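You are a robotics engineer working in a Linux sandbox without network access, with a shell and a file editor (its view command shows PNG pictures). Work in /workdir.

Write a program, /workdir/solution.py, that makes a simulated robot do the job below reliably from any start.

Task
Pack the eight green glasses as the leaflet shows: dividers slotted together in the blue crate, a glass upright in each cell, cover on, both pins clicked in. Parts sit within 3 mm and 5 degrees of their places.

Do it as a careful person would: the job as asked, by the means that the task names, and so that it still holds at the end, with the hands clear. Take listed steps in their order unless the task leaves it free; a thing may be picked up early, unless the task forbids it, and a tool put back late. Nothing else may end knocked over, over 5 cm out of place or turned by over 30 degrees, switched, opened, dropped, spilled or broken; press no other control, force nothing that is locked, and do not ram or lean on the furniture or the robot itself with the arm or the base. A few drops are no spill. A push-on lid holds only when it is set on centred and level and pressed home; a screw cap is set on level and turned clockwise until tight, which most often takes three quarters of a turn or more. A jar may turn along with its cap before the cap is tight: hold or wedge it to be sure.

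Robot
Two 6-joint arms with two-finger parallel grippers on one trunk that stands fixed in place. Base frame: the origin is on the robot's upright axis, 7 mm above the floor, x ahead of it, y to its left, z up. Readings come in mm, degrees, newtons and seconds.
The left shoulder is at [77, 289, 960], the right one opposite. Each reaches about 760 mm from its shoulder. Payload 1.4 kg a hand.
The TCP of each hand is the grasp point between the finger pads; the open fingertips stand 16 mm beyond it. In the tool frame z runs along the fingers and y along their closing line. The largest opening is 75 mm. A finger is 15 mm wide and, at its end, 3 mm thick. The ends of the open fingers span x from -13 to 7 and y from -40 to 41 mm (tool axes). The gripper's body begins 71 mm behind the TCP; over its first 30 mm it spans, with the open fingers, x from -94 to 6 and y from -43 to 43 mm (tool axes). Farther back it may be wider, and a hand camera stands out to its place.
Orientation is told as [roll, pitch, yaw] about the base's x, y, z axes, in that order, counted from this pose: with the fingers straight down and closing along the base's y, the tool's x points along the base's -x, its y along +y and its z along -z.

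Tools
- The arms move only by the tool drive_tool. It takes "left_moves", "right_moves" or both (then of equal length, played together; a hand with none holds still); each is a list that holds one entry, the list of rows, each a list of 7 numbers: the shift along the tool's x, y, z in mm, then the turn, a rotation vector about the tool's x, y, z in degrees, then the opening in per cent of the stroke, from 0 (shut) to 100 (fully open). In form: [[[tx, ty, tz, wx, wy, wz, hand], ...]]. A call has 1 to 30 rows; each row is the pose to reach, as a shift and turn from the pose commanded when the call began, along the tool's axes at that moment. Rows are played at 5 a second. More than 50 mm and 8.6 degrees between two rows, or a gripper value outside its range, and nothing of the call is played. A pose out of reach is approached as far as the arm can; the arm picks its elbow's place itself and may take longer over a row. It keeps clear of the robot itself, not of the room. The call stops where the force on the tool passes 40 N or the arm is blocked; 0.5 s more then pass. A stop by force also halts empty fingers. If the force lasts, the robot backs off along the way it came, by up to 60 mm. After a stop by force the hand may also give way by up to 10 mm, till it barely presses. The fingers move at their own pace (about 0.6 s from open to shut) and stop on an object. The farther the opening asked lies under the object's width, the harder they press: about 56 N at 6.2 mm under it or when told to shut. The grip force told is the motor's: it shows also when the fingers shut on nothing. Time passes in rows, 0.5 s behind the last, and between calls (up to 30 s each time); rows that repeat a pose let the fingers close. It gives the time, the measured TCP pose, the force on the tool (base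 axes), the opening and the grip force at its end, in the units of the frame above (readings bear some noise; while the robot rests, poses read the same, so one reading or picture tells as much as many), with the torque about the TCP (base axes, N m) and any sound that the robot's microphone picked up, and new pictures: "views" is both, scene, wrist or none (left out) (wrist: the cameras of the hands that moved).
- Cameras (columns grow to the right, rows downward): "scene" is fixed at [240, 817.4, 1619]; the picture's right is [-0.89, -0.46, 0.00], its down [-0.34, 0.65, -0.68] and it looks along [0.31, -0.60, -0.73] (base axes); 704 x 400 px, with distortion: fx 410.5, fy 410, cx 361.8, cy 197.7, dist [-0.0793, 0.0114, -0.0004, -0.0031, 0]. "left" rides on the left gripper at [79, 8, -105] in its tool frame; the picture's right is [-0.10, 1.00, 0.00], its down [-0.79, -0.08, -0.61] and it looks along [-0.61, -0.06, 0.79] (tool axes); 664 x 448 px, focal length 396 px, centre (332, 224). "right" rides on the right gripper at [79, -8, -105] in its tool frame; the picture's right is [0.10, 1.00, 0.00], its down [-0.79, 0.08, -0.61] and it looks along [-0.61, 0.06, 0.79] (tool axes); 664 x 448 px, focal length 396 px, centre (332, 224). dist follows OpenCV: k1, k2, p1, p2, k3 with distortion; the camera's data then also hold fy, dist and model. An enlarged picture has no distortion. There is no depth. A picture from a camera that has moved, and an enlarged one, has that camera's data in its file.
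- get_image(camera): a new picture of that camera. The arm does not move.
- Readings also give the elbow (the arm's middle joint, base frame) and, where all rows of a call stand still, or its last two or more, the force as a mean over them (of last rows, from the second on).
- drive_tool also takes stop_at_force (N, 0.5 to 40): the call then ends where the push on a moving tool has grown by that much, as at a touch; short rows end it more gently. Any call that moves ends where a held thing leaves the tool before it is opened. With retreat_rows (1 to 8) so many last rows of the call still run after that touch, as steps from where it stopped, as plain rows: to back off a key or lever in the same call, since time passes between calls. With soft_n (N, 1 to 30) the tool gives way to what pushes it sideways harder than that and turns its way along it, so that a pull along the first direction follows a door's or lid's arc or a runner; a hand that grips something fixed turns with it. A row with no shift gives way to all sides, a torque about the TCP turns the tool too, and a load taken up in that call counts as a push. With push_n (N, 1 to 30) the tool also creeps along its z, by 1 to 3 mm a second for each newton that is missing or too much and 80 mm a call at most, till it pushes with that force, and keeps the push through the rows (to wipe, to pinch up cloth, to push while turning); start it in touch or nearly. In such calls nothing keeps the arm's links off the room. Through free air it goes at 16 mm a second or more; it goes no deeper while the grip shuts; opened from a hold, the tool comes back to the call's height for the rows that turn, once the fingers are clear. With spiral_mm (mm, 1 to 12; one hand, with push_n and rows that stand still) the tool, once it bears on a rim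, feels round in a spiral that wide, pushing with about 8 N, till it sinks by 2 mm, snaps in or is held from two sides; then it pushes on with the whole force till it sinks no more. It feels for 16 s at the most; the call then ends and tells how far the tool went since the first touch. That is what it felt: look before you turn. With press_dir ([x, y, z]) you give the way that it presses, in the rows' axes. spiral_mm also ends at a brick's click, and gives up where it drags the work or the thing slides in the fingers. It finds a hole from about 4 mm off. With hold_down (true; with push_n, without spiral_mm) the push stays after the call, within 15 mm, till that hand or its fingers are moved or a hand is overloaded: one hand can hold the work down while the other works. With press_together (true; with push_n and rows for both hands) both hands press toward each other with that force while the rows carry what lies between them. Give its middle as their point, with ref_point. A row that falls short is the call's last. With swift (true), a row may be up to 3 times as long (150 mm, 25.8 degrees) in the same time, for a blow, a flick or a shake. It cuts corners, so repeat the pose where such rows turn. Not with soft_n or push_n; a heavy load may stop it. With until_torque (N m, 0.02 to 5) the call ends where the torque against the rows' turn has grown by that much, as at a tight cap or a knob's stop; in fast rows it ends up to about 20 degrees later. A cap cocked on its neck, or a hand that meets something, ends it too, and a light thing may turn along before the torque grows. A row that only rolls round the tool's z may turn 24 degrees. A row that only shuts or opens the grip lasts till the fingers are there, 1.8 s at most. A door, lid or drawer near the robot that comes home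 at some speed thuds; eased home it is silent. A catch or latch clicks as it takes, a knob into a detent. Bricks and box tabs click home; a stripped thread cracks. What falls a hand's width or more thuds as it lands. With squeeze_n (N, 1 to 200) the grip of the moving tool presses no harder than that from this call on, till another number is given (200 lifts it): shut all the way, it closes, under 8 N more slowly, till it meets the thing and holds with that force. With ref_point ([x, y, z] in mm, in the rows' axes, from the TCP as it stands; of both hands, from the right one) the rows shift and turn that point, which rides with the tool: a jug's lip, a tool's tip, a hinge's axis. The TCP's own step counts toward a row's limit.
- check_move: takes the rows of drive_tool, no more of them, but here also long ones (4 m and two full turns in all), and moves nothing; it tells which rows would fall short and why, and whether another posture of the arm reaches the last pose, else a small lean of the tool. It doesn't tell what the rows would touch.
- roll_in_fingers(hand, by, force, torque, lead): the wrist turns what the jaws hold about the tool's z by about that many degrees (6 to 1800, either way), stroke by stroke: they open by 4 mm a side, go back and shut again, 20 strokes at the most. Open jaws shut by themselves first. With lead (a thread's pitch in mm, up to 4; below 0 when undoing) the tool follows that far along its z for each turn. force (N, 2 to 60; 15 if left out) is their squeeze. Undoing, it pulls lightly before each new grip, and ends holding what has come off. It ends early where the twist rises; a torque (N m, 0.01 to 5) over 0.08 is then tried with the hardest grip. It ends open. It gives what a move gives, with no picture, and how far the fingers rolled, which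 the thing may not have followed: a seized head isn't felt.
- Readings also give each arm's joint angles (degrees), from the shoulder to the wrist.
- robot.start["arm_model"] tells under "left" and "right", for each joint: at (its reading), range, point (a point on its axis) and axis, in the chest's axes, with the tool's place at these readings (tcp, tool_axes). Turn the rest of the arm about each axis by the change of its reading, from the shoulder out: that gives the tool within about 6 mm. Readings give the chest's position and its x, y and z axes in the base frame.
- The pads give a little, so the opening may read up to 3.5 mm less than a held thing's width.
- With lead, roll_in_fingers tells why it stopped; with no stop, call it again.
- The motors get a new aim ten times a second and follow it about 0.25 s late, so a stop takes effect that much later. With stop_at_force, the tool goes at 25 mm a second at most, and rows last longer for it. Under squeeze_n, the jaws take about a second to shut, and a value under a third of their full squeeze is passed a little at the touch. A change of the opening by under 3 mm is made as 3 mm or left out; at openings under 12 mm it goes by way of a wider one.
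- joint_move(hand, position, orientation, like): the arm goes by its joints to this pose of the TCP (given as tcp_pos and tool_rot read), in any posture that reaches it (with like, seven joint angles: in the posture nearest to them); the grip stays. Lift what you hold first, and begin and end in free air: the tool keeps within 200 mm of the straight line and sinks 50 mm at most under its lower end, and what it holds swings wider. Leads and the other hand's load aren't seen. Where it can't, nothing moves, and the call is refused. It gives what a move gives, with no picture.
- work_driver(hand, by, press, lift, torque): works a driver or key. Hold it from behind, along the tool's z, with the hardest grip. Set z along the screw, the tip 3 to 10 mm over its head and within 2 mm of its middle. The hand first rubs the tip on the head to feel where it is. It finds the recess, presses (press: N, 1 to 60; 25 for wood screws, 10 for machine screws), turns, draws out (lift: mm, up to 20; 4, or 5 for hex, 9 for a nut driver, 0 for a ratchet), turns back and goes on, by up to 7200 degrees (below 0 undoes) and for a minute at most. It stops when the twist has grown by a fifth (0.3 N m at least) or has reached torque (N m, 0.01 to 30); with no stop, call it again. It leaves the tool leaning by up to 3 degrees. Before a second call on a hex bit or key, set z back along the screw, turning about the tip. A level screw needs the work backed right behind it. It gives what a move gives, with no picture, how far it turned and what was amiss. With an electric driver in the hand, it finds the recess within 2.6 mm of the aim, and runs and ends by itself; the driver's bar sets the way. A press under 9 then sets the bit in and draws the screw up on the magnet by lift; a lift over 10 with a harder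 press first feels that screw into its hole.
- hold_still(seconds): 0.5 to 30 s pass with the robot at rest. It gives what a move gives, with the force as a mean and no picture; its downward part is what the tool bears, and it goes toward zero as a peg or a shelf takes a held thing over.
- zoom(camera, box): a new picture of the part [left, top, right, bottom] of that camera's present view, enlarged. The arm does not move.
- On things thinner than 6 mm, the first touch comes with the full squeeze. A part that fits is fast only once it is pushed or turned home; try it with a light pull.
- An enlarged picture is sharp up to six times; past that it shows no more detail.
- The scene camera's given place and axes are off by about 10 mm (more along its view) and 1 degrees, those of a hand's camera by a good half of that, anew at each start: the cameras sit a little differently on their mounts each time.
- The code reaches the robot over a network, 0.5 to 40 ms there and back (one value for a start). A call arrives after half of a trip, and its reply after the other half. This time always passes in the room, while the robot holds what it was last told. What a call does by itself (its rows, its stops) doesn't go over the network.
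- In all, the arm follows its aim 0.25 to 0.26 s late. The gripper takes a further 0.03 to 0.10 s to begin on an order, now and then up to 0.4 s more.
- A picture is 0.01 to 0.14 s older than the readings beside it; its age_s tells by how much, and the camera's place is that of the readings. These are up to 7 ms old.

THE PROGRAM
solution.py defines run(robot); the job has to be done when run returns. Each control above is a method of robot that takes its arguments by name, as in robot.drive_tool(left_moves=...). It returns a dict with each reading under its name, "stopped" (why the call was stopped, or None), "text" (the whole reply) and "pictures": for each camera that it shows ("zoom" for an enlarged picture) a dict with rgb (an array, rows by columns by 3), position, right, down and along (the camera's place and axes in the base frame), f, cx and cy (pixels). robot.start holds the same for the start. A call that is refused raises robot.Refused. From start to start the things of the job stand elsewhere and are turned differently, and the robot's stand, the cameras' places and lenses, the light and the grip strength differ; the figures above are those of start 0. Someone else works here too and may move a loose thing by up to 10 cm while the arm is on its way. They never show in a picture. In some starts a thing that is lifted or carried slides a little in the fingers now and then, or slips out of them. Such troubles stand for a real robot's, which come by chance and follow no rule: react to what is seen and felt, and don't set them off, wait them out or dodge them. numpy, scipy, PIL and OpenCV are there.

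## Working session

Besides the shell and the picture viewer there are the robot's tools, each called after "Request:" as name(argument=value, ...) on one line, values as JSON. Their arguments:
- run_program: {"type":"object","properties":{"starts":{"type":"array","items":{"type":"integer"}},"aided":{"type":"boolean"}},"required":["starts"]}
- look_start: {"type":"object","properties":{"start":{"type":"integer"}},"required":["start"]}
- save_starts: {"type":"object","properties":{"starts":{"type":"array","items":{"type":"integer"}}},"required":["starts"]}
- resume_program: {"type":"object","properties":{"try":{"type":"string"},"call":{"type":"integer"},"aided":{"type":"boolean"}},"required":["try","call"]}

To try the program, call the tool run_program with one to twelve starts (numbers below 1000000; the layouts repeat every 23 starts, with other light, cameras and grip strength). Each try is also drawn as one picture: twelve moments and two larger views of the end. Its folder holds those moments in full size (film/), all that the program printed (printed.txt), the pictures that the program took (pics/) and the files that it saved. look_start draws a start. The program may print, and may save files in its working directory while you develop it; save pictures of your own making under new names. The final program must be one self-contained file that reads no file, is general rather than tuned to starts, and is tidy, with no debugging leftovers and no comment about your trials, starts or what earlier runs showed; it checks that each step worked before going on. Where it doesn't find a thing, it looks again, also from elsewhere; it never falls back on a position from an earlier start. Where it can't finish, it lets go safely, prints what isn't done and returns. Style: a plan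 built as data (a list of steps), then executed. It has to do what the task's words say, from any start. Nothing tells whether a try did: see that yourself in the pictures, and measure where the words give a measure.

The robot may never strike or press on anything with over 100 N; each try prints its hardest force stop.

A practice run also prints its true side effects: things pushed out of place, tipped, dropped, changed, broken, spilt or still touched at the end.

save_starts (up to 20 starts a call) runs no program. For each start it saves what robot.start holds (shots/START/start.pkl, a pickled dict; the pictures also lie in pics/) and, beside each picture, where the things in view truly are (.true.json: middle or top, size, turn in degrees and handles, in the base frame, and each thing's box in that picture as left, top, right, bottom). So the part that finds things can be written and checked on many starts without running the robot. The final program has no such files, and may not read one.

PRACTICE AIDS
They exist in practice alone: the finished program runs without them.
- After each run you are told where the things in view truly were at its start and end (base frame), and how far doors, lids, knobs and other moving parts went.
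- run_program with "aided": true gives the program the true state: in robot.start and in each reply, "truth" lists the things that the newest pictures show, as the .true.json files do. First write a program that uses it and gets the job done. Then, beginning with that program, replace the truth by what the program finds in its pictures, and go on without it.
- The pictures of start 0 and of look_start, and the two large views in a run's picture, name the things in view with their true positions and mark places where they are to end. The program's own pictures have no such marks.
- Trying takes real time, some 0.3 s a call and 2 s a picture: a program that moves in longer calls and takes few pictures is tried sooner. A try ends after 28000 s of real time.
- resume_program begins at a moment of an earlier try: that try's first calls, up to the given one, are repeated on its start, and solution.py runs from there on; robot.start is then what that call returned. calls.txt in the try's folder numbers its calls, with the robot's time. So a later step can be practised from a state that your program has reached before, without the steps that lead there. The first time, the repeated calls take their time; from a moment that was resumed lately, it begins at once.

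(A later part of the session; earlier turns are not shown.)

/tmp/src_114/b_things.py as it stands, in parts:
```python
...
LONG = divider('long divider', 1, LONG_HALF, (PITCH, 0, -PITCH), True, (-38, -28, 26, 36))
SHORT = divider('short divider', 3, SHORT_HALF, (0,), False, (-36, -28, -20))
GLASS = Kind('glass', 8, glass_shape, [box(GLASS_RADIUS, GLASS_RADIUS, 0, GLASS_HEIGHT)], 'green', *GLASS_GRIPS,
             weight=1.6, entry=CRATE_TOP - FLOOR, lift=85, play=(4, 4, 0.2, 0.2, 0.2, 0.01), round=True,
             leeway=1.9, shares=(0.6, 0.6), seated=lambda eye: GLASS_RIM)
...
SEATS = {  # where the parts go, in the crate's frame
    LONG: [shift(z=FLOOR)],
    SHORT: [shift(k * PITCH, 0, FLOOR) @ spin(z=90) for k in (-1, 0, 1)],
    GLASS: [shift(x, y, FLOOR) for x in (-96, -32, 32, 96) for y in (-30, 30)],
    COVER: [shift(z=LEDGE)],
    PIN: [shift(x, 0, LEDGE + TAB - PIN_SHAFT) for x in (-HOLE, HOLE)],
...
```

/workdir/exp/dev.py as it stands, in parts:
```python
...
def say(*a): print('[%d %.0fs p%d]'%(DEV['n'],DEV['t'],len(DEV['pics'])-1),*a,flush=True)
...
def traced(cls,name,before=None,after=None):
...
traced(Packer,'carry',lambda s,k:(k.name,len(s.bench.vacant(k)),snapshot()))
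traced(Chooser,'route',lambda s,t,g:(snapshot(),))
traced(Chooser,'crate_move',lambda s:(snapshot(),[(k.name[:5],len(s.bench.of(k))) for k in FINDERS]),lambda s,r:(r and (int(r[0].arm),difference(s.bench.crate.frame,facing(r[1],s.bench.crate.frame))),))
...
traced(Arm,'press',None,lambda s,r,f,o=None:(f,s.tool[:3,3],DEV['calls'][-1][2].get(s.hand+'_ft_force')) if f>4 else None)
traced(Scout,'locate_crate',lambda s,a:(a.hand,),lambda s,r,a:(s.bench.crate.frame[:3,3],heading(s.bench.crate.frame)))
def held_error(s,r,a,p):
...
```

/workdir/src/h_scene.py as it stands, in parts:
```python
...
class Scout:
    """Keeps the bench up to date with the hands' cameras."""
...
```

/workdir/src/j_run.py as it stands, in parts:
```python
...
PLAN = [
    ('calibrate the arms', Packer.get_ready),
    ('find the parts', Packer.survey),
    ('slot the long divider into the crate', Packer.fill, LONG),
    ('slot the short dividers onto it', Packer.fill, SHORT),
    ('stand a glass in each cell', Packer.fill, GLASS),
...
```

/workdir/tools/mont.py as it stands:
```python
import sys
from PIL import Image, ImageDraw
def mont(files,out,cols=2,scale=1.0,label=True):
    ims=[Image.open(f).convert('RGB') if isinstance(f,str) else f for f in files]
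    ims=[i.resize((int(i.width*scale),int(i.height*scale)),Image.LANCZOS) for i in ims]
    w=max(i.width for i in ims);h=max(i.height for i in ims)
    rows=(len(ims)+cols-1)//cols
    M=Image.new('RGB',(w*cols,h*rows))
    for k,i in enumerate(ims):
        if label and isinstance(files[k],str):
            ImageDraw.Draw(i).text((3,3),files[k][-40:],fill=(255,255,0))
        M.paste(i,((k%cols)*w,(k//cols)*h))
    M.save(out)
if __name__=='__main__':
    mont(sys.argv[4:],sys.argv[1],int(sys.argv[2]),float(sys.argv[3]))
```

```bash
cd /workdir; for r in runs/115*; do echo == $r; sed -n '/CARRY cover/,$p' $r/out.txt | grep -v "  fit\|see_held\|LOCATE\|locate_crate\|ROUTE\|take ->" | cut -c1-200 | head -70; done
```

```text
== runs/115_start245
[195 282s p69] CARRY cover 1 call 195 cpu 21
[200 297s p71] TAKE left cover [590.   54.9 773.1] tilt 1 lean 45 cost 3.0 grip 15
[223 323s p78] offer -> False (0, 0, 0) 8.4
[233 338s p80] offer -> True (0, 0, 0) 1.1
[238 346s p81] insert -> TRUE [array([ 0.9, -0.4,  0. ,  0. ])]
<lambda>() takes 2 positional arguments but 3 were given
UNEXPECTED Traceback (most recent call last):
  File "solution.py", line 2496, in perform
    if action(packer, *arguments):
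       ~~~~~~^^^^^^^^^^^^^^^^^^^^
  File "solution.py", line 2438, in close
    if self.reopenings == 3 or self.glasses_centred():
                               ~~~~~~~~~~~~~~~~~~~~^^
  File "solution.py", line 2028, in glasses_centred
              ~~~~~~~~~~~~~~~~~^^^^^^^^^^^^^^^^^
  File "solution.py", line 2573, in new
    if before: say(name.upper(),*before(self,*a,**k))
                                 ~~~~~~^^^^^^^^^^^^^
TypeError: <lambda>() takes 2 positional arguments but 3 were given

<lambda>() takes 2 positional arguments but 3 were given
UNEXPECTED Traceback (most recent call last):
  File "solution.py", line 2496, in perform
    if action(packer, *arguments):
       ~~~~~~^^^^^^^^^^^^^^^^^^^^
  File "solution.py", line 2438, in close
    if self.reopenings == 3 or self.glasses_centred():
                               ~~~~~~~~~~~~~~~~~~~~^^
  File "solution.py", line 2028, in glasses_centred
              ~~~~~~~~~~~~~~~~~^^^^^^^^^^^^^^^^^
  File "solution.py", line 2573, in new
    if before: say(name.upper(),*before(self,*a,**k))
                                 ~~~~~~^^^^^^^^^^^^^
TypeError: <lambda>() takes 2 positional arguments but 3 were given

<lambda>() takes 2 positional arguments but 3 were given
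UNEXPECTED Traceback (most recent call last):
  File "solution.py", line 2496, in perform
    if action(packer, *arguments):
       ~~~~~~^^^^^^^^^^^^^^^^^^^^
  File "solution.py", line 2438, in close
    if self.reopenings == 3 or self.glasses_centred():
                               ~~~~~~~~~~~~~~~~~~~~^^
  File "solution.py", line 2028, in glasses_centred
              ~~~~~~~~~~~~~~~~~^^^^^^^^^^^^^^^^^
  File "solution.py", line 2573, in new
    if before: say(name.upper(),*before(self,*a,**k))
                                 ~~~~~~^^^^^^^^^^^^^
TypeError: <lambda>() takes 2 positional arguments but 3 were given

<lambda>() takes 2 positional arguments but 3 were given
UNEXPECTED Traceback (most recent call last):
  File "solution.py", line 2496, in perform
    if action(packer, *arguments):
       ~~~~~~^^^^^^^^^^^^^^^^^^^^
  File "solution.py", line 2438, in close
    if self.reopenings == 3 or self.glasses_centred():
                               ~~~~~~~~~~~~~~~~~~~~^^
  File "solution.py", line 2028, in glasses_centred
              ~~~~~~~~~~~~~~~~~^^^^^^^^^^^^^^^^^
  File "solution.py", line 2573, in new
    if before: say(name.upper(),*before(self,*a,**k))
                                 ~~~~~~^^^^^^^^^^^^^
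TypeError: <lambda>() takes 2 positional arguments but 3 were given

<lambda>() takes 2 positional arguments but 3 were given
UNEXPECTED Traceback (most recent call last):
  File "solution.py", line 2496, in perform
    if action(packer, *arguments):
       ~~~~~~^^^^^^^^^^^^^^^^^^^^
== runs/115_start346
[169 258s p61] CARRY cover 1 call 169 cpu 16
[173 265s p63] TAKE right cover [522.4 112.1 782.5] tilt 0 lean 40 cost 3.0 grip 14
[196 293s p70] offer -> False (0, 0, 0) 4.9
[209 308s p73] offer -> True (0, 0, 0) -0.3
[214 316s p74] insert -> TRUE [array([0., 0., 0., 0.])]
<lambda>() takes 2 positional arguments but 3 were given
UNEXPECTED Traceback (most recent call last):
  File "solution.py", line 2496, in perform
    if action(packer, *arguments):
       ~~~~~~^^^^^^^^^^^^^^^^^^^^
  File "solution.py", line 2438, in close
    if self.reopenings == 3 or self.glasses_centred():
                               ~~~~~~~~~~~~~~~~~~~~^^
  File "solution.py", line 2028, in glasses_centred
              ~~~~~~~~~~~~~~~~~^^^^^^^^^^^^^^^^^
  File "solution.py", line 2573, in new
    if before: say(name.upper(),*before(self,*a,**k))
                                 ~~~~~~^^^^^^^^^^^^^
TypeError: <lambda>() takes 2 positional arguments but 3 were given

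<lambda>() takes 2 positional arguments but 3 were given
UNEXPECTED Traceback (most recent call last):
  File "solution.py", line 2496, in perform
    if action(packer, *arguments):
       ~~~~~~^^^^^^^^^^^^^^^^^^^^
  File "solution.py", line 2438, in close
    if self.reopenings == 3 or self.glasses_centred():
                               ~~~~~~~~~~~~~~~~~~~~^^
  File "solution.py", line 2028, in glasses_centred
              ~~~~~~~~~~~~~~~~~^^^^^^^^^^^^^^^^^
  File "solution.py", line 2573, in new
    if before: say(name.upper(),*before(self,*a,**k))
                                 ~~~~~~^^^^^^^^^^^^^
TypeError: <lambda>() takes 2 positional arguments but 3 were given

<lambda>() takes 2 positional arguments but 3 were given
UNEXPECTED Traceback (most recent call last):
  File "solution.py", line 2496, in perform
    if action(packer, *arguments):
       ~~~~~~^^^^^^^^^^^^^^^^^^^^
  File "solution.py", line 2438, in close
    if self.reopenings == 3 or self.glasses_centred():
                               ~~~~~~~~~~~~~~~~~~~~^^
  File "solution.py", line 2028, in glasses_centred
              ~~~~~~~~~~~~~~~~~^^^^^^^^^^^^^^^^^
  File "solution.py", line 2573, in new
    if before: say(name.upper(),*before(self,*a,**k))
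                                 ~~~~~~^^^^^^^^^^^^^
TypeError: <lambda>() takes 2 positional arguments but 3 were given

<lambda>() takes 2 positional arguments but 3 were given
UNEXPECTED Traceback (most recent call last):
  File "solution.py", line 2496, in perform
    if action(packer, *arguments):
       ~~~~~~^^^^^^^^^^^^^^^^^^^^
  File "solution.py", line 2438, in close
    if self.reopenings == 3 or self.glasses_centred():
                               ~~~~~~~~~~~~~~~~~~~~^^
  File "solution.py", line 2028, in glasses_centred
              ~~~~~~~~~~~~~~~~~^^^^^^^^^^^^^^^^^
  File "solution.py", line 2573, in new
    if before: say(name.upper(),*before(self,*a,**k))
                                 ~~~~~~^^^^^^^^^^^^^
TypeError: <lambda>() takes 2 positional arguments but 3 were given

<lambda>() takes 2 positional arguments but 3 were given
UNEXPECTED Traceback (most recent call last):
  File "solution.py", line 2496, in perform
    if action(packer, *arguments):
       ~~~~~~^^^^^^^^^^^^^^^^^^^^
== runs/115_start348
[153 220s p60] CARRY cover 1 call 153 cpu 17
[158 234s p62] TAKE left cover [393.5 295.3 780.3] tilt 0 lean 5 cost 0.4 grip 7
[175 257s p67] offer -> True (0, 0, 0) 0.0
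[180 265s p68] insert -> TRUE [array([-0.1,  1. ,  0. ,  0. ])]
<lambda>() takes 2 positional arguments but 3 were given
UNEXPECTED Traceback (most recent call last):
  File "solution.py", line 2496, in perform
    if action(packer, *arguments):
       ~~~~~~^^^^^^^^^^^^^^^^^^^^
  File "solution.py", line 2438, in close
    if self.reopenings == 3 or self.glasses_centred():
                               ~~~~~~~~~~~~~~~~~~~~^^
  File "solution.py", line 2028, in glasses_centred
              ~~~~~~~~~~~~~~~~~^^^^^^^^^^^^^^^^^
  File "solution.py", line 2573, in new
    if before: say(name.upper(),*before(self,*a,**k))
                                 ~~~~~~^^^^^^^^^^^^^
TypeError: <lambda>() takes 2 positional arguments but 3 were given

<lambda>() takes 2 positional arguments but 3 were given
UNEXPECTED Traceback (most recent call last):
  File "solution.py", line 2496, in perform
    if action(packer, *arguments):
       ~~~~~~^^^^^^^^^^^^^^^^^^^^
  File "solution.py", line 2438, in close
    if self.reopenings == 3 or self.glasses_centred():
                               ~~~~~~~~~~~~~~~~~~~~^^
  File "solution.py", line 2028, in glasses_centred
              ~~~~~~~~~~~~~~~~~^^^^^^^^^^^^^^^^^
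  File "solution.py", line 2573, in new
    if before: say(name.upper(),*before(self,*a,**k))
                                 ~~~~~~^^^^^^^^^^^^^
TypeError: <lambda>() takes 2 positional arguments but 3 were given

<lambda>() takes 2 positional arguments but 3 were given
UNEXPECTED Traceback (most recent call last):
  File "solution.py", line 2496, in perform
    if action(packer, *arguments):
       ~~~~~~^^^^^^^^^^^^^^^^^^^^
  File "solution.py", line 2438, in close
    if self.reopenings == 3 or self.glasses_centred():
                               ~~~~~~~~~~~~~~~~~~~~^^
  File "solution.py", line 2028, in glasses_centred
              ~~~~~~~~~~~~~~~~~^^^^^^^^^^^^^^^^^
  File "solution.py", line 2573, in new
    if before: say(name.upper(),*before(self,*a,**k))
                                 ~~~~~~^^^^^^^^^^^^^
TypeError: <lambda>() takes 2 positional arguments but 3 were given

<lambda>() takes 2 positional arguments but 3 were given
UNEXPECTED Traceback (most recent call last):
  File "solution.py", line 2496, in perform
    if action(packer, *arguments):
       ~~~~~~^^^^^^^^^^^^^^^^^^^^
  File "solution.py", line 2438, in close
    if self.reopenings == 3 or self.glasses_centred():
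                               ~~~~~~~~~~~~~~~~~~~~^^
  File "solution.py", line 2028, in glasses_centred
              ~~~~~~~~~~~~~~~~~^^^^^^^^^^^^^^^^^
  File "solution.py", line 2573, in new
    if before: say(name.upper(),*before(self,*a,**k))
                                 ~~~~~~^^^^^^^^^^^^^
TypeError: <lambda>() takes 2 positional arguments but 3 were given

<lambda>() takes 2 positional arguments but 3 were given
UNEXPECTED Traceback (most recent call last):
  File "solution.py", line 2496, in perform
    if action(packer, *arguments):
       ~~~~~~^^^^^^^^^^^^^^^^^^^^
  File "solution.py", line 2438, in close
== runs/115_start349
[182 268s p65] CARRY cover 1 call 182 cpu 14
[186 275s p67] TAKE left cover [325.9 455.6 776.8] tilt 0 lean 0 cost 0.4 grip 6
[207 298s p73] offer -> True (0, 0, 0) 0.1
[212 305s p74] insert -> TRUE [array([-0.6,  0.8,  0. ,  0. ])]
<lambda>() takes 2 positional arguments but 3 were given
UNEXPECTED Traceback (most recent call last):
  File "solution.py", line 2496, in perform
    if action(packer, *arguments):
       ~~~~~~^^^^^^^^^^^^^^^^^^^^
  File "solution.py", line 2438, in close
    if self.reopenings == 3 or self.glasses_centred():
                               ~~~~~~~~~~~~~~~~~~~~^^
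  File "solution.py", line 2028, in glasses_centred
              ~~~~~~~~~~~~~~~~~^^^^^^^^^^^^^^^^^
  File "solution.py", line 2573, in new
    if before: say(name.upper(),*before(self,*a,**k))
                                 ~~~~~~^^^^^^^^^^^^^
TypeError: <lambda>() takes 2 positional arguments but 3 were given

<lambda>() takes 2 positional arguments but 3 were given
UNEXPECTED Traceback (most recent call last):
  File "solution.py", line 2496, in perform
    if action(packer, *arguments):
       ~~~~~~^^^^^^^^^^^^^^^^^^^^
  File "solution.py", line 2438, in close
    if self.reopenings == 3 or self.glasses_centred():
                               ~~~~~~~~~~~~~~~~~~~~^^
  File "solution.py", line 2028, in glasses_centred
              ~~~~~~~~~~~~~~~~~^^^^^^^^^^^^^^^^^
  File "solution.py", line 2573, in new
    if before: say(name.upper(),*before(self,*a,**k))
                                 ~~~~~~^^^^^^^^^^^^^
TypeError: <lambda>() takes 2 positional arguments but 3 were given

<lambda>() takes 2 positional arguments but 3 were given
UNEXPECTED Traceback (most recent call last):
  File "solution.py", line 2496, in perform
    if action(packer, *arguments):
       ~~~~~~^^^^^^^^^^^^^^^^^^^^
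  File "solution.py", line 2438, in close
    if self.reopenings == 3 or self.glasses_centred():
                               ~~~~~~~~~~~~~~~~~~~~^^
  File "solution.py", line 2028, in glasses_centred
              ~~~~~~~~~~~~~~~~~^^^^^^^^^^^^^^^^^
  File "solution.py", line 2573, in new
    if before: say(name.upper(),*before(self,*a,**k))
                                 ~~~~~~^^^^^^^^^^^^^
TypeError: <lambda>() takes 2 positional arguments but 3 were given

<lambda>() takes 2 positional arguments but 3 were given
UNEXPECTED Traceback (most recent call last):
  File "solution.py", line 2496, in perform
    if action(packer, *arguments):
       ~~~~~~^^^^^^^^^^^^^^^^^^^^
  File "solution.py", line 2438, in close
    if self.reopenings == 3 or self.glasses_centred():
                               ~~~~~~~~~~~~~~~~~~~~^^
  File "solution.py", line 2028, in glasses_centred
              ~~~~~~~~~~~~~~~~~^^^^^^^^^^^^^^^^^
  File "solution.py", line 2573, in new
    if before: say(name.upper(),*before(self,*a,**k))
                                 ~~~~~~^^^^^^^^^^^^^
TypeError: <lambda>() takes 2 positional arguments but 3 were given

<lambda>() takes 2 positional arguments but 3 were given
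UNEXPECTED Traceback (most recent call last):
  File "solution.py", line 2496, in perform
    if action(packer, *arguments):
       ~~~~~~^^^^^^^^^^^^^^^^^^^^
  File "solution.py", line 2438, in close
```

```bash
cd /workdir; sed -i "s/traced(Scout,'locate_crate',lambda s,a:(a.hand,),lambda s,r,a:/traced(Scout,'locate_crate',lambda s,a,*_:(a.hand,),lambda s,r,a,*_:/; s/traced(Chooser,'route',lambda s,t,g:/traced(Chooser,'route',lambda s,t,g,**_:/" exp/dev.py; grep -n "'locate_crate'\|'route'" exp/dev.py
cat > exp/e_reopen2.py <<'E'

RESUME=[('115_start349',182),('115_start346',169),('115_start245',195)]
del PLAN[6]; del PLAN[2:5]
SEATS[GLASS][:]=SEATS[GLASS][2:4]
del SEATS[LONG],SEATS[SHORT]
_confirm=Scout.confirm
Scout.confirm=lambda s,a,t,p=None:None if t.seat is None else _confirm(s,a,t,p)
_vo=veiled_offset
def veiled_offset(p,f):
    r=_vo(p,f); say('VEIL',r[0],'%.2f'%r[1]); return r
traced(Packer,'reopen',lambda s:())
E
./build.sh exp/dev.py exp/e_reopen2.py; sed -n 180,184p runs/115_start349/calls.txt; grep -n -A14 "def glasses_centred" src/h_scene.py; grep -n -A32 "def reopen" src/i_hands.py
```

```text
87:traced(Chooser,'route',lambda s,t,g,**_:(snapshot(),))
94:traced(Scout,'locate_crate',lambda s,a,*_:(a.hand,),lambda s,r,a,*_:(s.bench.crate.frame[:3,3],heading(s.bench.crate.frame)))
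2640 solution.py
180 264.8 s get_image
181 267.6 s drive_tool
182 267.6 s get_image
183 270.1 s drive_tool
184 270.1 s get_image
250:    def glasses_centred(self):
251-        """Looks through the cover, in doubt from several sides; tells whether each glass is in the middle of its cell."""
252-        bench, looks, self.busy.opening = self.bench, [], STROKE
253-        for side in SIDES[:3]:
254-            picture = self.locate_crate(self.busy, side).without([apply(bench.of(COVER)[0].frame, COVER.opaque)])
255-            crate = refit(picture, CRATE_FLANGES, bench.crate.frame, 2, (2, 2, 0.1, 0.05, 0.05, 0.5)).frame
256-            seen = (veiled_offset(picture, crate @ seat) for seat in SEATS[GLASS])
257-            looks.append([weight * np.r_[offset[:2], 1] for offset, weight in seen])
258-            x, y, weights = np.sum(looks, 0).T
259-            centred = (np.hypot(x, y) <= 2.8 * weights).all()
260-            if centred and weights.all():
261-                break
262-        return centred
382:    def reopen(self):
383-        """Takes the cover off the crate and lays it aside."""
384-        cover, = self.bench.of(COVER)
385-        self.reopenings += 1
386-        move, frame = self.chooser.route(cover, cover.frame, detour=True)
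387-        arm = self.use(HANDS[move.arm])
388-        self.locate_crate(arm)
389-        self.take(arm, cover, move)
390-        self.lift(arm)
391-        self.set_down(arm, frame @ COVER.twins[move.goal_twin])
392-        self.reopened = True
393-        for glass in self.bench.of(GLASS):
394-            glass.leeway = GLASS.leeway
395-
396-    def close(self):
397-        """One more step toward having the cover on; it comes off again if a glass has shifted under it."""
398-        if self.reopened:
399-            self.reopened = not self.fill(GLASS)
400-        elif self.fill(COVER):
401-            if self.reopenings == 3 or self.glasses_centred():
402-                return True
403-            self.reopen()
404-        return False
405-
406-    def check_glasses(self):
407-        if not self.glasses_centred():
408-            print('Not done: a glass stands off the middle of its cell under the pinned cover')
409-        return True
410-
411-    def recover(self):
412-        """Frees the working hand after a mishap: what it still holds goes back to where it was taken from."""
413-        arm = self.busy
414-        if arm is None:
```

Request:
resume_program(try="115_start349", call=182, aided=true)

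```text
start 349: the program ran to its end; ended at 1682 s after 953 calls; force stops 1, the hardest at 40 N; side effects: none; picture: runs/116_start349/film.png
truly, at the start (base frame, mm): blue glass crate middle [397.0, 205.0, 758.0], turned 55.0 degrees; long divider middle [308.0, 545.0, 763.0], turned 14.0 degrees; short divider middle [370.0, 605.0, 763.0], turned 14.0 degrees; short divider middle [225.0, 568.0, 763.0], turned 14.0 degrees; short divider middle [287.0, 627.0, 763.0], turned 14.0 degrees; green dessert glass middle [562.0, -18.0, 776.0], turned -76.0 degrees; green dessert glass middle [582.0, -95.0, 776.0], turned -76.0 degrees; green dessert glass middle [632.0, -189.0, 776.0], turned 104.0 degrees; green dessert glass middle [482.0, 15.0, 774.0], turned -3.0 degrees; green dessert glass middle [504.0, -115.0, 776.0], turned -76.0 degrees; green dessert glass middle [524.0, -192.0, 776.0], turned -76.0 degrees; green dessert glass middle [327.0, -90.0, 773.0], turned -179.0 degrees; green dessert glass middle [385.0, -152.0, 776.0], turned -79.0 degrees; clear crate cover middle [332.0, 452.0, 776.0], turned 14.0 degrees; red locking pin middle [466.0, -207.0, 765.0], turned -76.0 degrees; red locking pin middle [405.0, -69.0, 753.0], turned 91.0 degrees
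truly, at the end (base frame, mm): blue glass crate middle [398.0, 205.0, 758.0], turned 55.0 degrees; long divider middle [308.0, 545.0, 763.0], turned 14.0 degrees; short divider middle [370.0, 605.0, 763.0], turned 14.0 degrees; short divider middle [225.0, 568.0, 763.0], turned 14.0 degrees; short divider middle [287.0, 627.0, 763.0], turned 14.0 degrees; green dessert glass middle [562.0, -18.0, 776.0], turned -76.0 degrees; green dessert glass middle [582.0, -95.0, 776.0], turned -76.0 degrees; green dessert glass middle [632.0, -189.0, 776.0], turned 104.0 degrees; green dessert glass middle [407.0, 159.0, 772.0], turned 55.0 degrees; green dessert glass middle [504.0, -115.0, 776.0], turned -76.0 degrees; green dessert glass middle [524.0, -192.0, 776.0], turned -76.0 degrees; green dessert glass middle [355.0, 196.0, 772.0], turned -50.0 degrees; green dessert glass middle [384.0, -157.0, 776.0], turned -85.0 degrees; clear crate cover middle [331.0, 452.0, 776.0], turned 14.0 degrees; red locking pin middle [466.0, -207.0, 765.0], turned -76.0 degrees; red locking pin middle [405.0, -69.0, 753.0], turned 91.0 degrees
```

```bash
cd /workdir; r=$(ls -d runs/* | tail -1); echo $r; grep -v "  fit\|see_held\|LOCATE\|locate_crate\|ROUTE\|take ->" $r/out.txt | cut -c1-200 | head -50
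```

```text
runs/116_start349
resumed 115_start349 182
[182 0s p-1] CARRY cover 1 call 182 cpu 1
[186 275s p1] TAKE left cover [325.4 456.  776.8] tilt 0 lean 0 cost 0.4 grip 6
[207 298s p7] offer -> True (0, 0, 0) 0.0
[212 305s p8] insert -> TRUE [array([-0.6,  0.8,  0. ,  0. ])]
[216 308s p10] VEIL [3.7 4.4 0. ] 1.12
[216 308s p10] VEIL [0.3 0.9 0. ] 1.27
[218 313s p11] VEIL [4.3 4.2 0. ] 0.49
[218 313s p11] VEIL [0.8 0.  0. ] 1.16
[220 318s p12] VEIL [3.6 4.  0. ] 0.61
[220 318s p12] VEIL [-0.7 -0.2  0. ] 0.51
[220 318s p12] REOPEN
[222 320s p13] TAKE left cover [391.8 206.7 804.3] tilt 0 lean 0 cost 6.4 grip 6
[231 330s p16] SET_DOWN [326.3 454.4 744.3]
[243 346s p19] CARRY glass 1 call 243 cpu 3
[243 346s p19] TAKE left glass [396.1 169.8 773.5] tilt 0 lean 5 cost 0.3 grip 12
[256 361s p22] TEXT drive_tool stopped in row 7 (left hand): the held thing left the tool; the commanded pose is now the measured one stopped in row 7 (left hand): the held thing left the tool; the co
the left arm was stopped: stopped in row 7 (left hand): the held thing left the tool; the commanded pose is now the measured one
[329 478s p53] TEXT drive_tool stopped in row 7 (left hand): the force on the tool passed its limit at 40 N (the readings are from after the stop); the commanded pose is now the measured one stops so 
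the left arm was stopped: stopped in row 7 (left hand): the force on the tool passed its limit at 40 N (the readings are from after the stop); the commanded pose is now the measured one
[462 674s p113] CARRY glass 1 call 462 cpu 40
[465 682s p114] TAKE left glass [ 382.2 -151.3  779.8] tilt 0 lean 25 cost 1.2 grip 16
[482 709s p118] offer -> False (0, 0, 0) 65.6
[489 719s p119] offer -> False (0, 0, 0) 65.9
[496 729s p120] offer -> False [0. 0. 0.] 66.3
[499 734s p120] offer -> False [-2.5 -0.  -0. ] 65.9
[502 739s p120] offer -> False [2.5 0.  0. ] 65.9
[509 750s p121] offer -> False [0 0 0] 66.0
[512 754s p121] offer -> False [ 0 -2  0] 66.1
[515 759s p121] offer -> False [0 2 0] 65.6
the glass does not go into its seat
[517 762s p121] SET_DOWN [ 381.5 -151.7  746.4]
[656 966s p181] CARRY glass 1 call 656 cpu 65
[659 975s p182] TAKE left glass [ 386.4 -155.7  781.1] tilt 1 lean 30 cost 1.4 grip 17
[678 1003s p187] offer -> False (0, 0, 0) 66.8
[686 1014s p188] offer -> False (0, 0, 0) 66.3
[694 1025s p189] offer -> False [0. 0. 0.] 65.1
[697 1030s p189] offer -> False [-2.5 -0.  -0. ] 65.1
[700 1034s p189] offer -> False [2.5 0.  0. ] 65.1
[708 1046s p190] offer -> False [0 0 0] 64.9
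[711 1051s p190] offer -> False [ 0 -2  0] 64.7
[714 1055s p190] offer -> False [0 2 0] 64.8
the glass does not go into its seat
[716 1058s p190] SET_DOWN [ 384.2 -156.1  746. ]
[859 1266s p251] CARRY glass 1 call 859 cpu 90
[862 1275s p252] TAKE left glass [ 385.3 -156.8  780.2] tilt 0 lean 25 cost 1.3 grip 16
[879 1302s p256] offer -> False (0, 0, 0) 67.4
[886 1312s p257] offer -> False (0, 0, 0) 67.8
[894 1323s p258] offer -> False [0. 0. 0.] 65.4
[897 1328s p258] offer -> False [-2.5 -0.  -0. ] 65.6
```

```bash
cd /workdir; cp /tmp/solution_114.py solution.py; cmp solution.py runs/114_start349/solution.py && echo "same as batch 114"; r=runs/116_start349; sed -n '/CARRY glass 1 call 243/,/p25\]/p' $r/out.txt | cut -c1-220 | head -30; tail -4 $r/out.txt | cut -c1-200; python3 tools/mont.py /tmp/m116.png 4 0.6 $(ls $r/pics/*_left.png | sort -V | sed -n 19,26p); ls -l --time-style=full-iso $r/pics | sed -n '2p;$p' | cut -c20-
```

```text
same as batch 114
[243 346s p19] CARRY glass 1 call 243 cpu 3
[243 346s p19] ROUTE call 243 cpu 3
[243 346s p19] TAKE left glass [396.1 169.8 773.5] tilt 0 lean 5 cost 0.3 grip 12
[245 349s p20]   fit see_crate 0.91 154 [-0.4 -1.3 -0.8 -0.1  0.3  0.1]
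[249 353s p21]   fit see_crate 0.91 91 [-0.1 -0.2  0.3 -0.  -0.  -0.1]
[253 355s p22]   fit see_crate 0.85 86 [-0.1  0.1  0.3  0.  -0.   0. ]
[255 359s p22] take -> width 45.2 lag [ 0.1  0.3 -0.5  0.3  0.   0.2]
[256 361s p22] TEXT drive_tool stopped in row 7 (left hand): the held thing left the tool; the commanded pose is now the measured one stopped in row 7 (left hand): the held thing left the tool; the commanded pose is now 
the left arm was stopped: stopped in row 7 (left hand): the held thing left the tool; the commanded pose is now the measured one
[329 478s p53] TEXT drive_tool stopped in row 7 (left hand): the force on the tool passed its limit at 40 N (the readings are from after the stop); the commanded pose is now the measured one stops so far: 1, the hardest 
the left arm was stopped: stopped in row 7 (left hand): the force on the tool passed its limit at 40 N (the readings are from after the stop); the commanded pose is now the measured one
[462 674s p113] CARRY glass 1 call 462 cpu 40
[465 682s p114] ROUTE call 465 cpu 41
[465 682s p114] TAKE left glass [ 382.2 -151.3  779.8] tilt 0 lean 25 cost 1.2 grip 16
[467 687s p115]   fit see_thing 0.93 62 [-0.3 -1.1 -0.2  0.1  0.3 -0. ]
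[471 691s p116]   fit see_thing 0.79 62 [ 0.9  0.1 -0.2  0.   0.1  0. ]
[473 695s p116] take -> width 47.3 lag [-0.1  0.1  0.4 -0.3 -0.   0.1]
[475 697s p117]   fit see_held 0.65 36 [-3.  -0.  -0.9  0.2 -0.4 -0.1]
[475 697s p117] see_held -> width 47.3 true-est [ 2.8  0.3 -0.2] yaw -23.0 tilt 2/1.9
[477 701s p118]   fit see_held 0.77 43 [ 1.7  0.  -1.  -0.6 -0.9  0.2]
[477 701s p118] see_held -> width 47.3 true-est [ 0.  -0.   0.3] yaw -23.7 tilt 1/1.3
[477 701s p118]   fit see_crate 0.99 271 [-0.3  0.3 -0.1  0.   0.1 -0. ]
[482 709s p118] offer -> False (0, 0, 0) 65.6
[485 712s p119]   fit see_held 0.73 40 [ 1.  -0.1 -0.9 -0.6  4.   0.3]
[485 712s p119] see_held -> width 46.7 true-est [-0.9  0.8  0.6] yaw -27.1 tilt 4/3.2
[485 712s p119]   fit see_crate 0.99 264 [ 0.7  0.2 -0.1  0.  -0.   0.1]
[489 719s p119] offer -> False (0, 0, 0) 65.9
[492 722s p120]   fit see_held 0.78 43 [-0.1 -0.2 -0.5 -0.3  2.8  0.2]
[492 722s p120] see_held -> width 46.5 true-est [0.6 0.6 0.3] yaw -27.6 tilt 3/2.0
[492 722s p120]   fit see_crate 0.96 274 [-0.5 -0.1 -0.1 -0.1 -0.  -0.1]
[1124 1663s p330]   fit see_held 0.45 25 [ 0.7  0.1  1.2 -0.3  1.6  0.2]
[1124 1663s p330] see_held -> width 45.4 true-est [3.4 3.5 1.3] yaw -35.7 tilt 12/1.6
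Not done: put the cover on; check the glasses through the cover
[1135 1682s p330] cpu 119
agent    199 1970-01-01 00:00:00.000000000 +0000 1001_right.json
agent 379474 1970-01-01 00:00:00.000000000 +0000 996_left.png
```

View /tmp/m116.png

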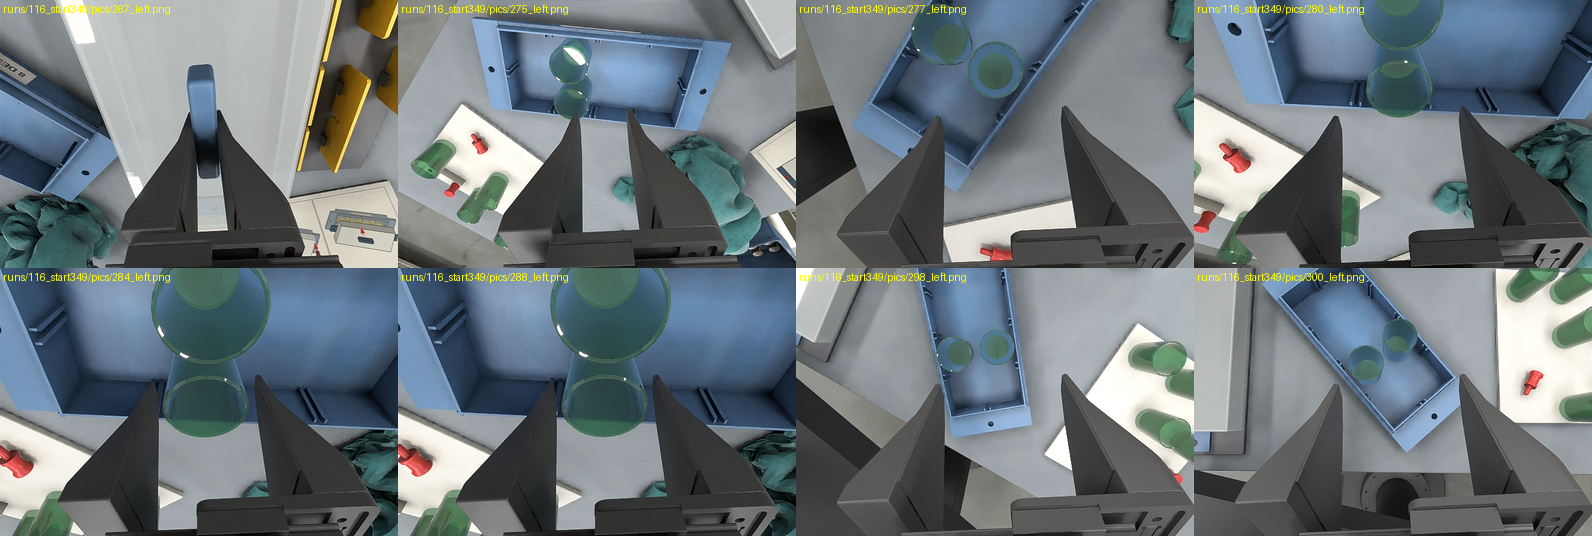

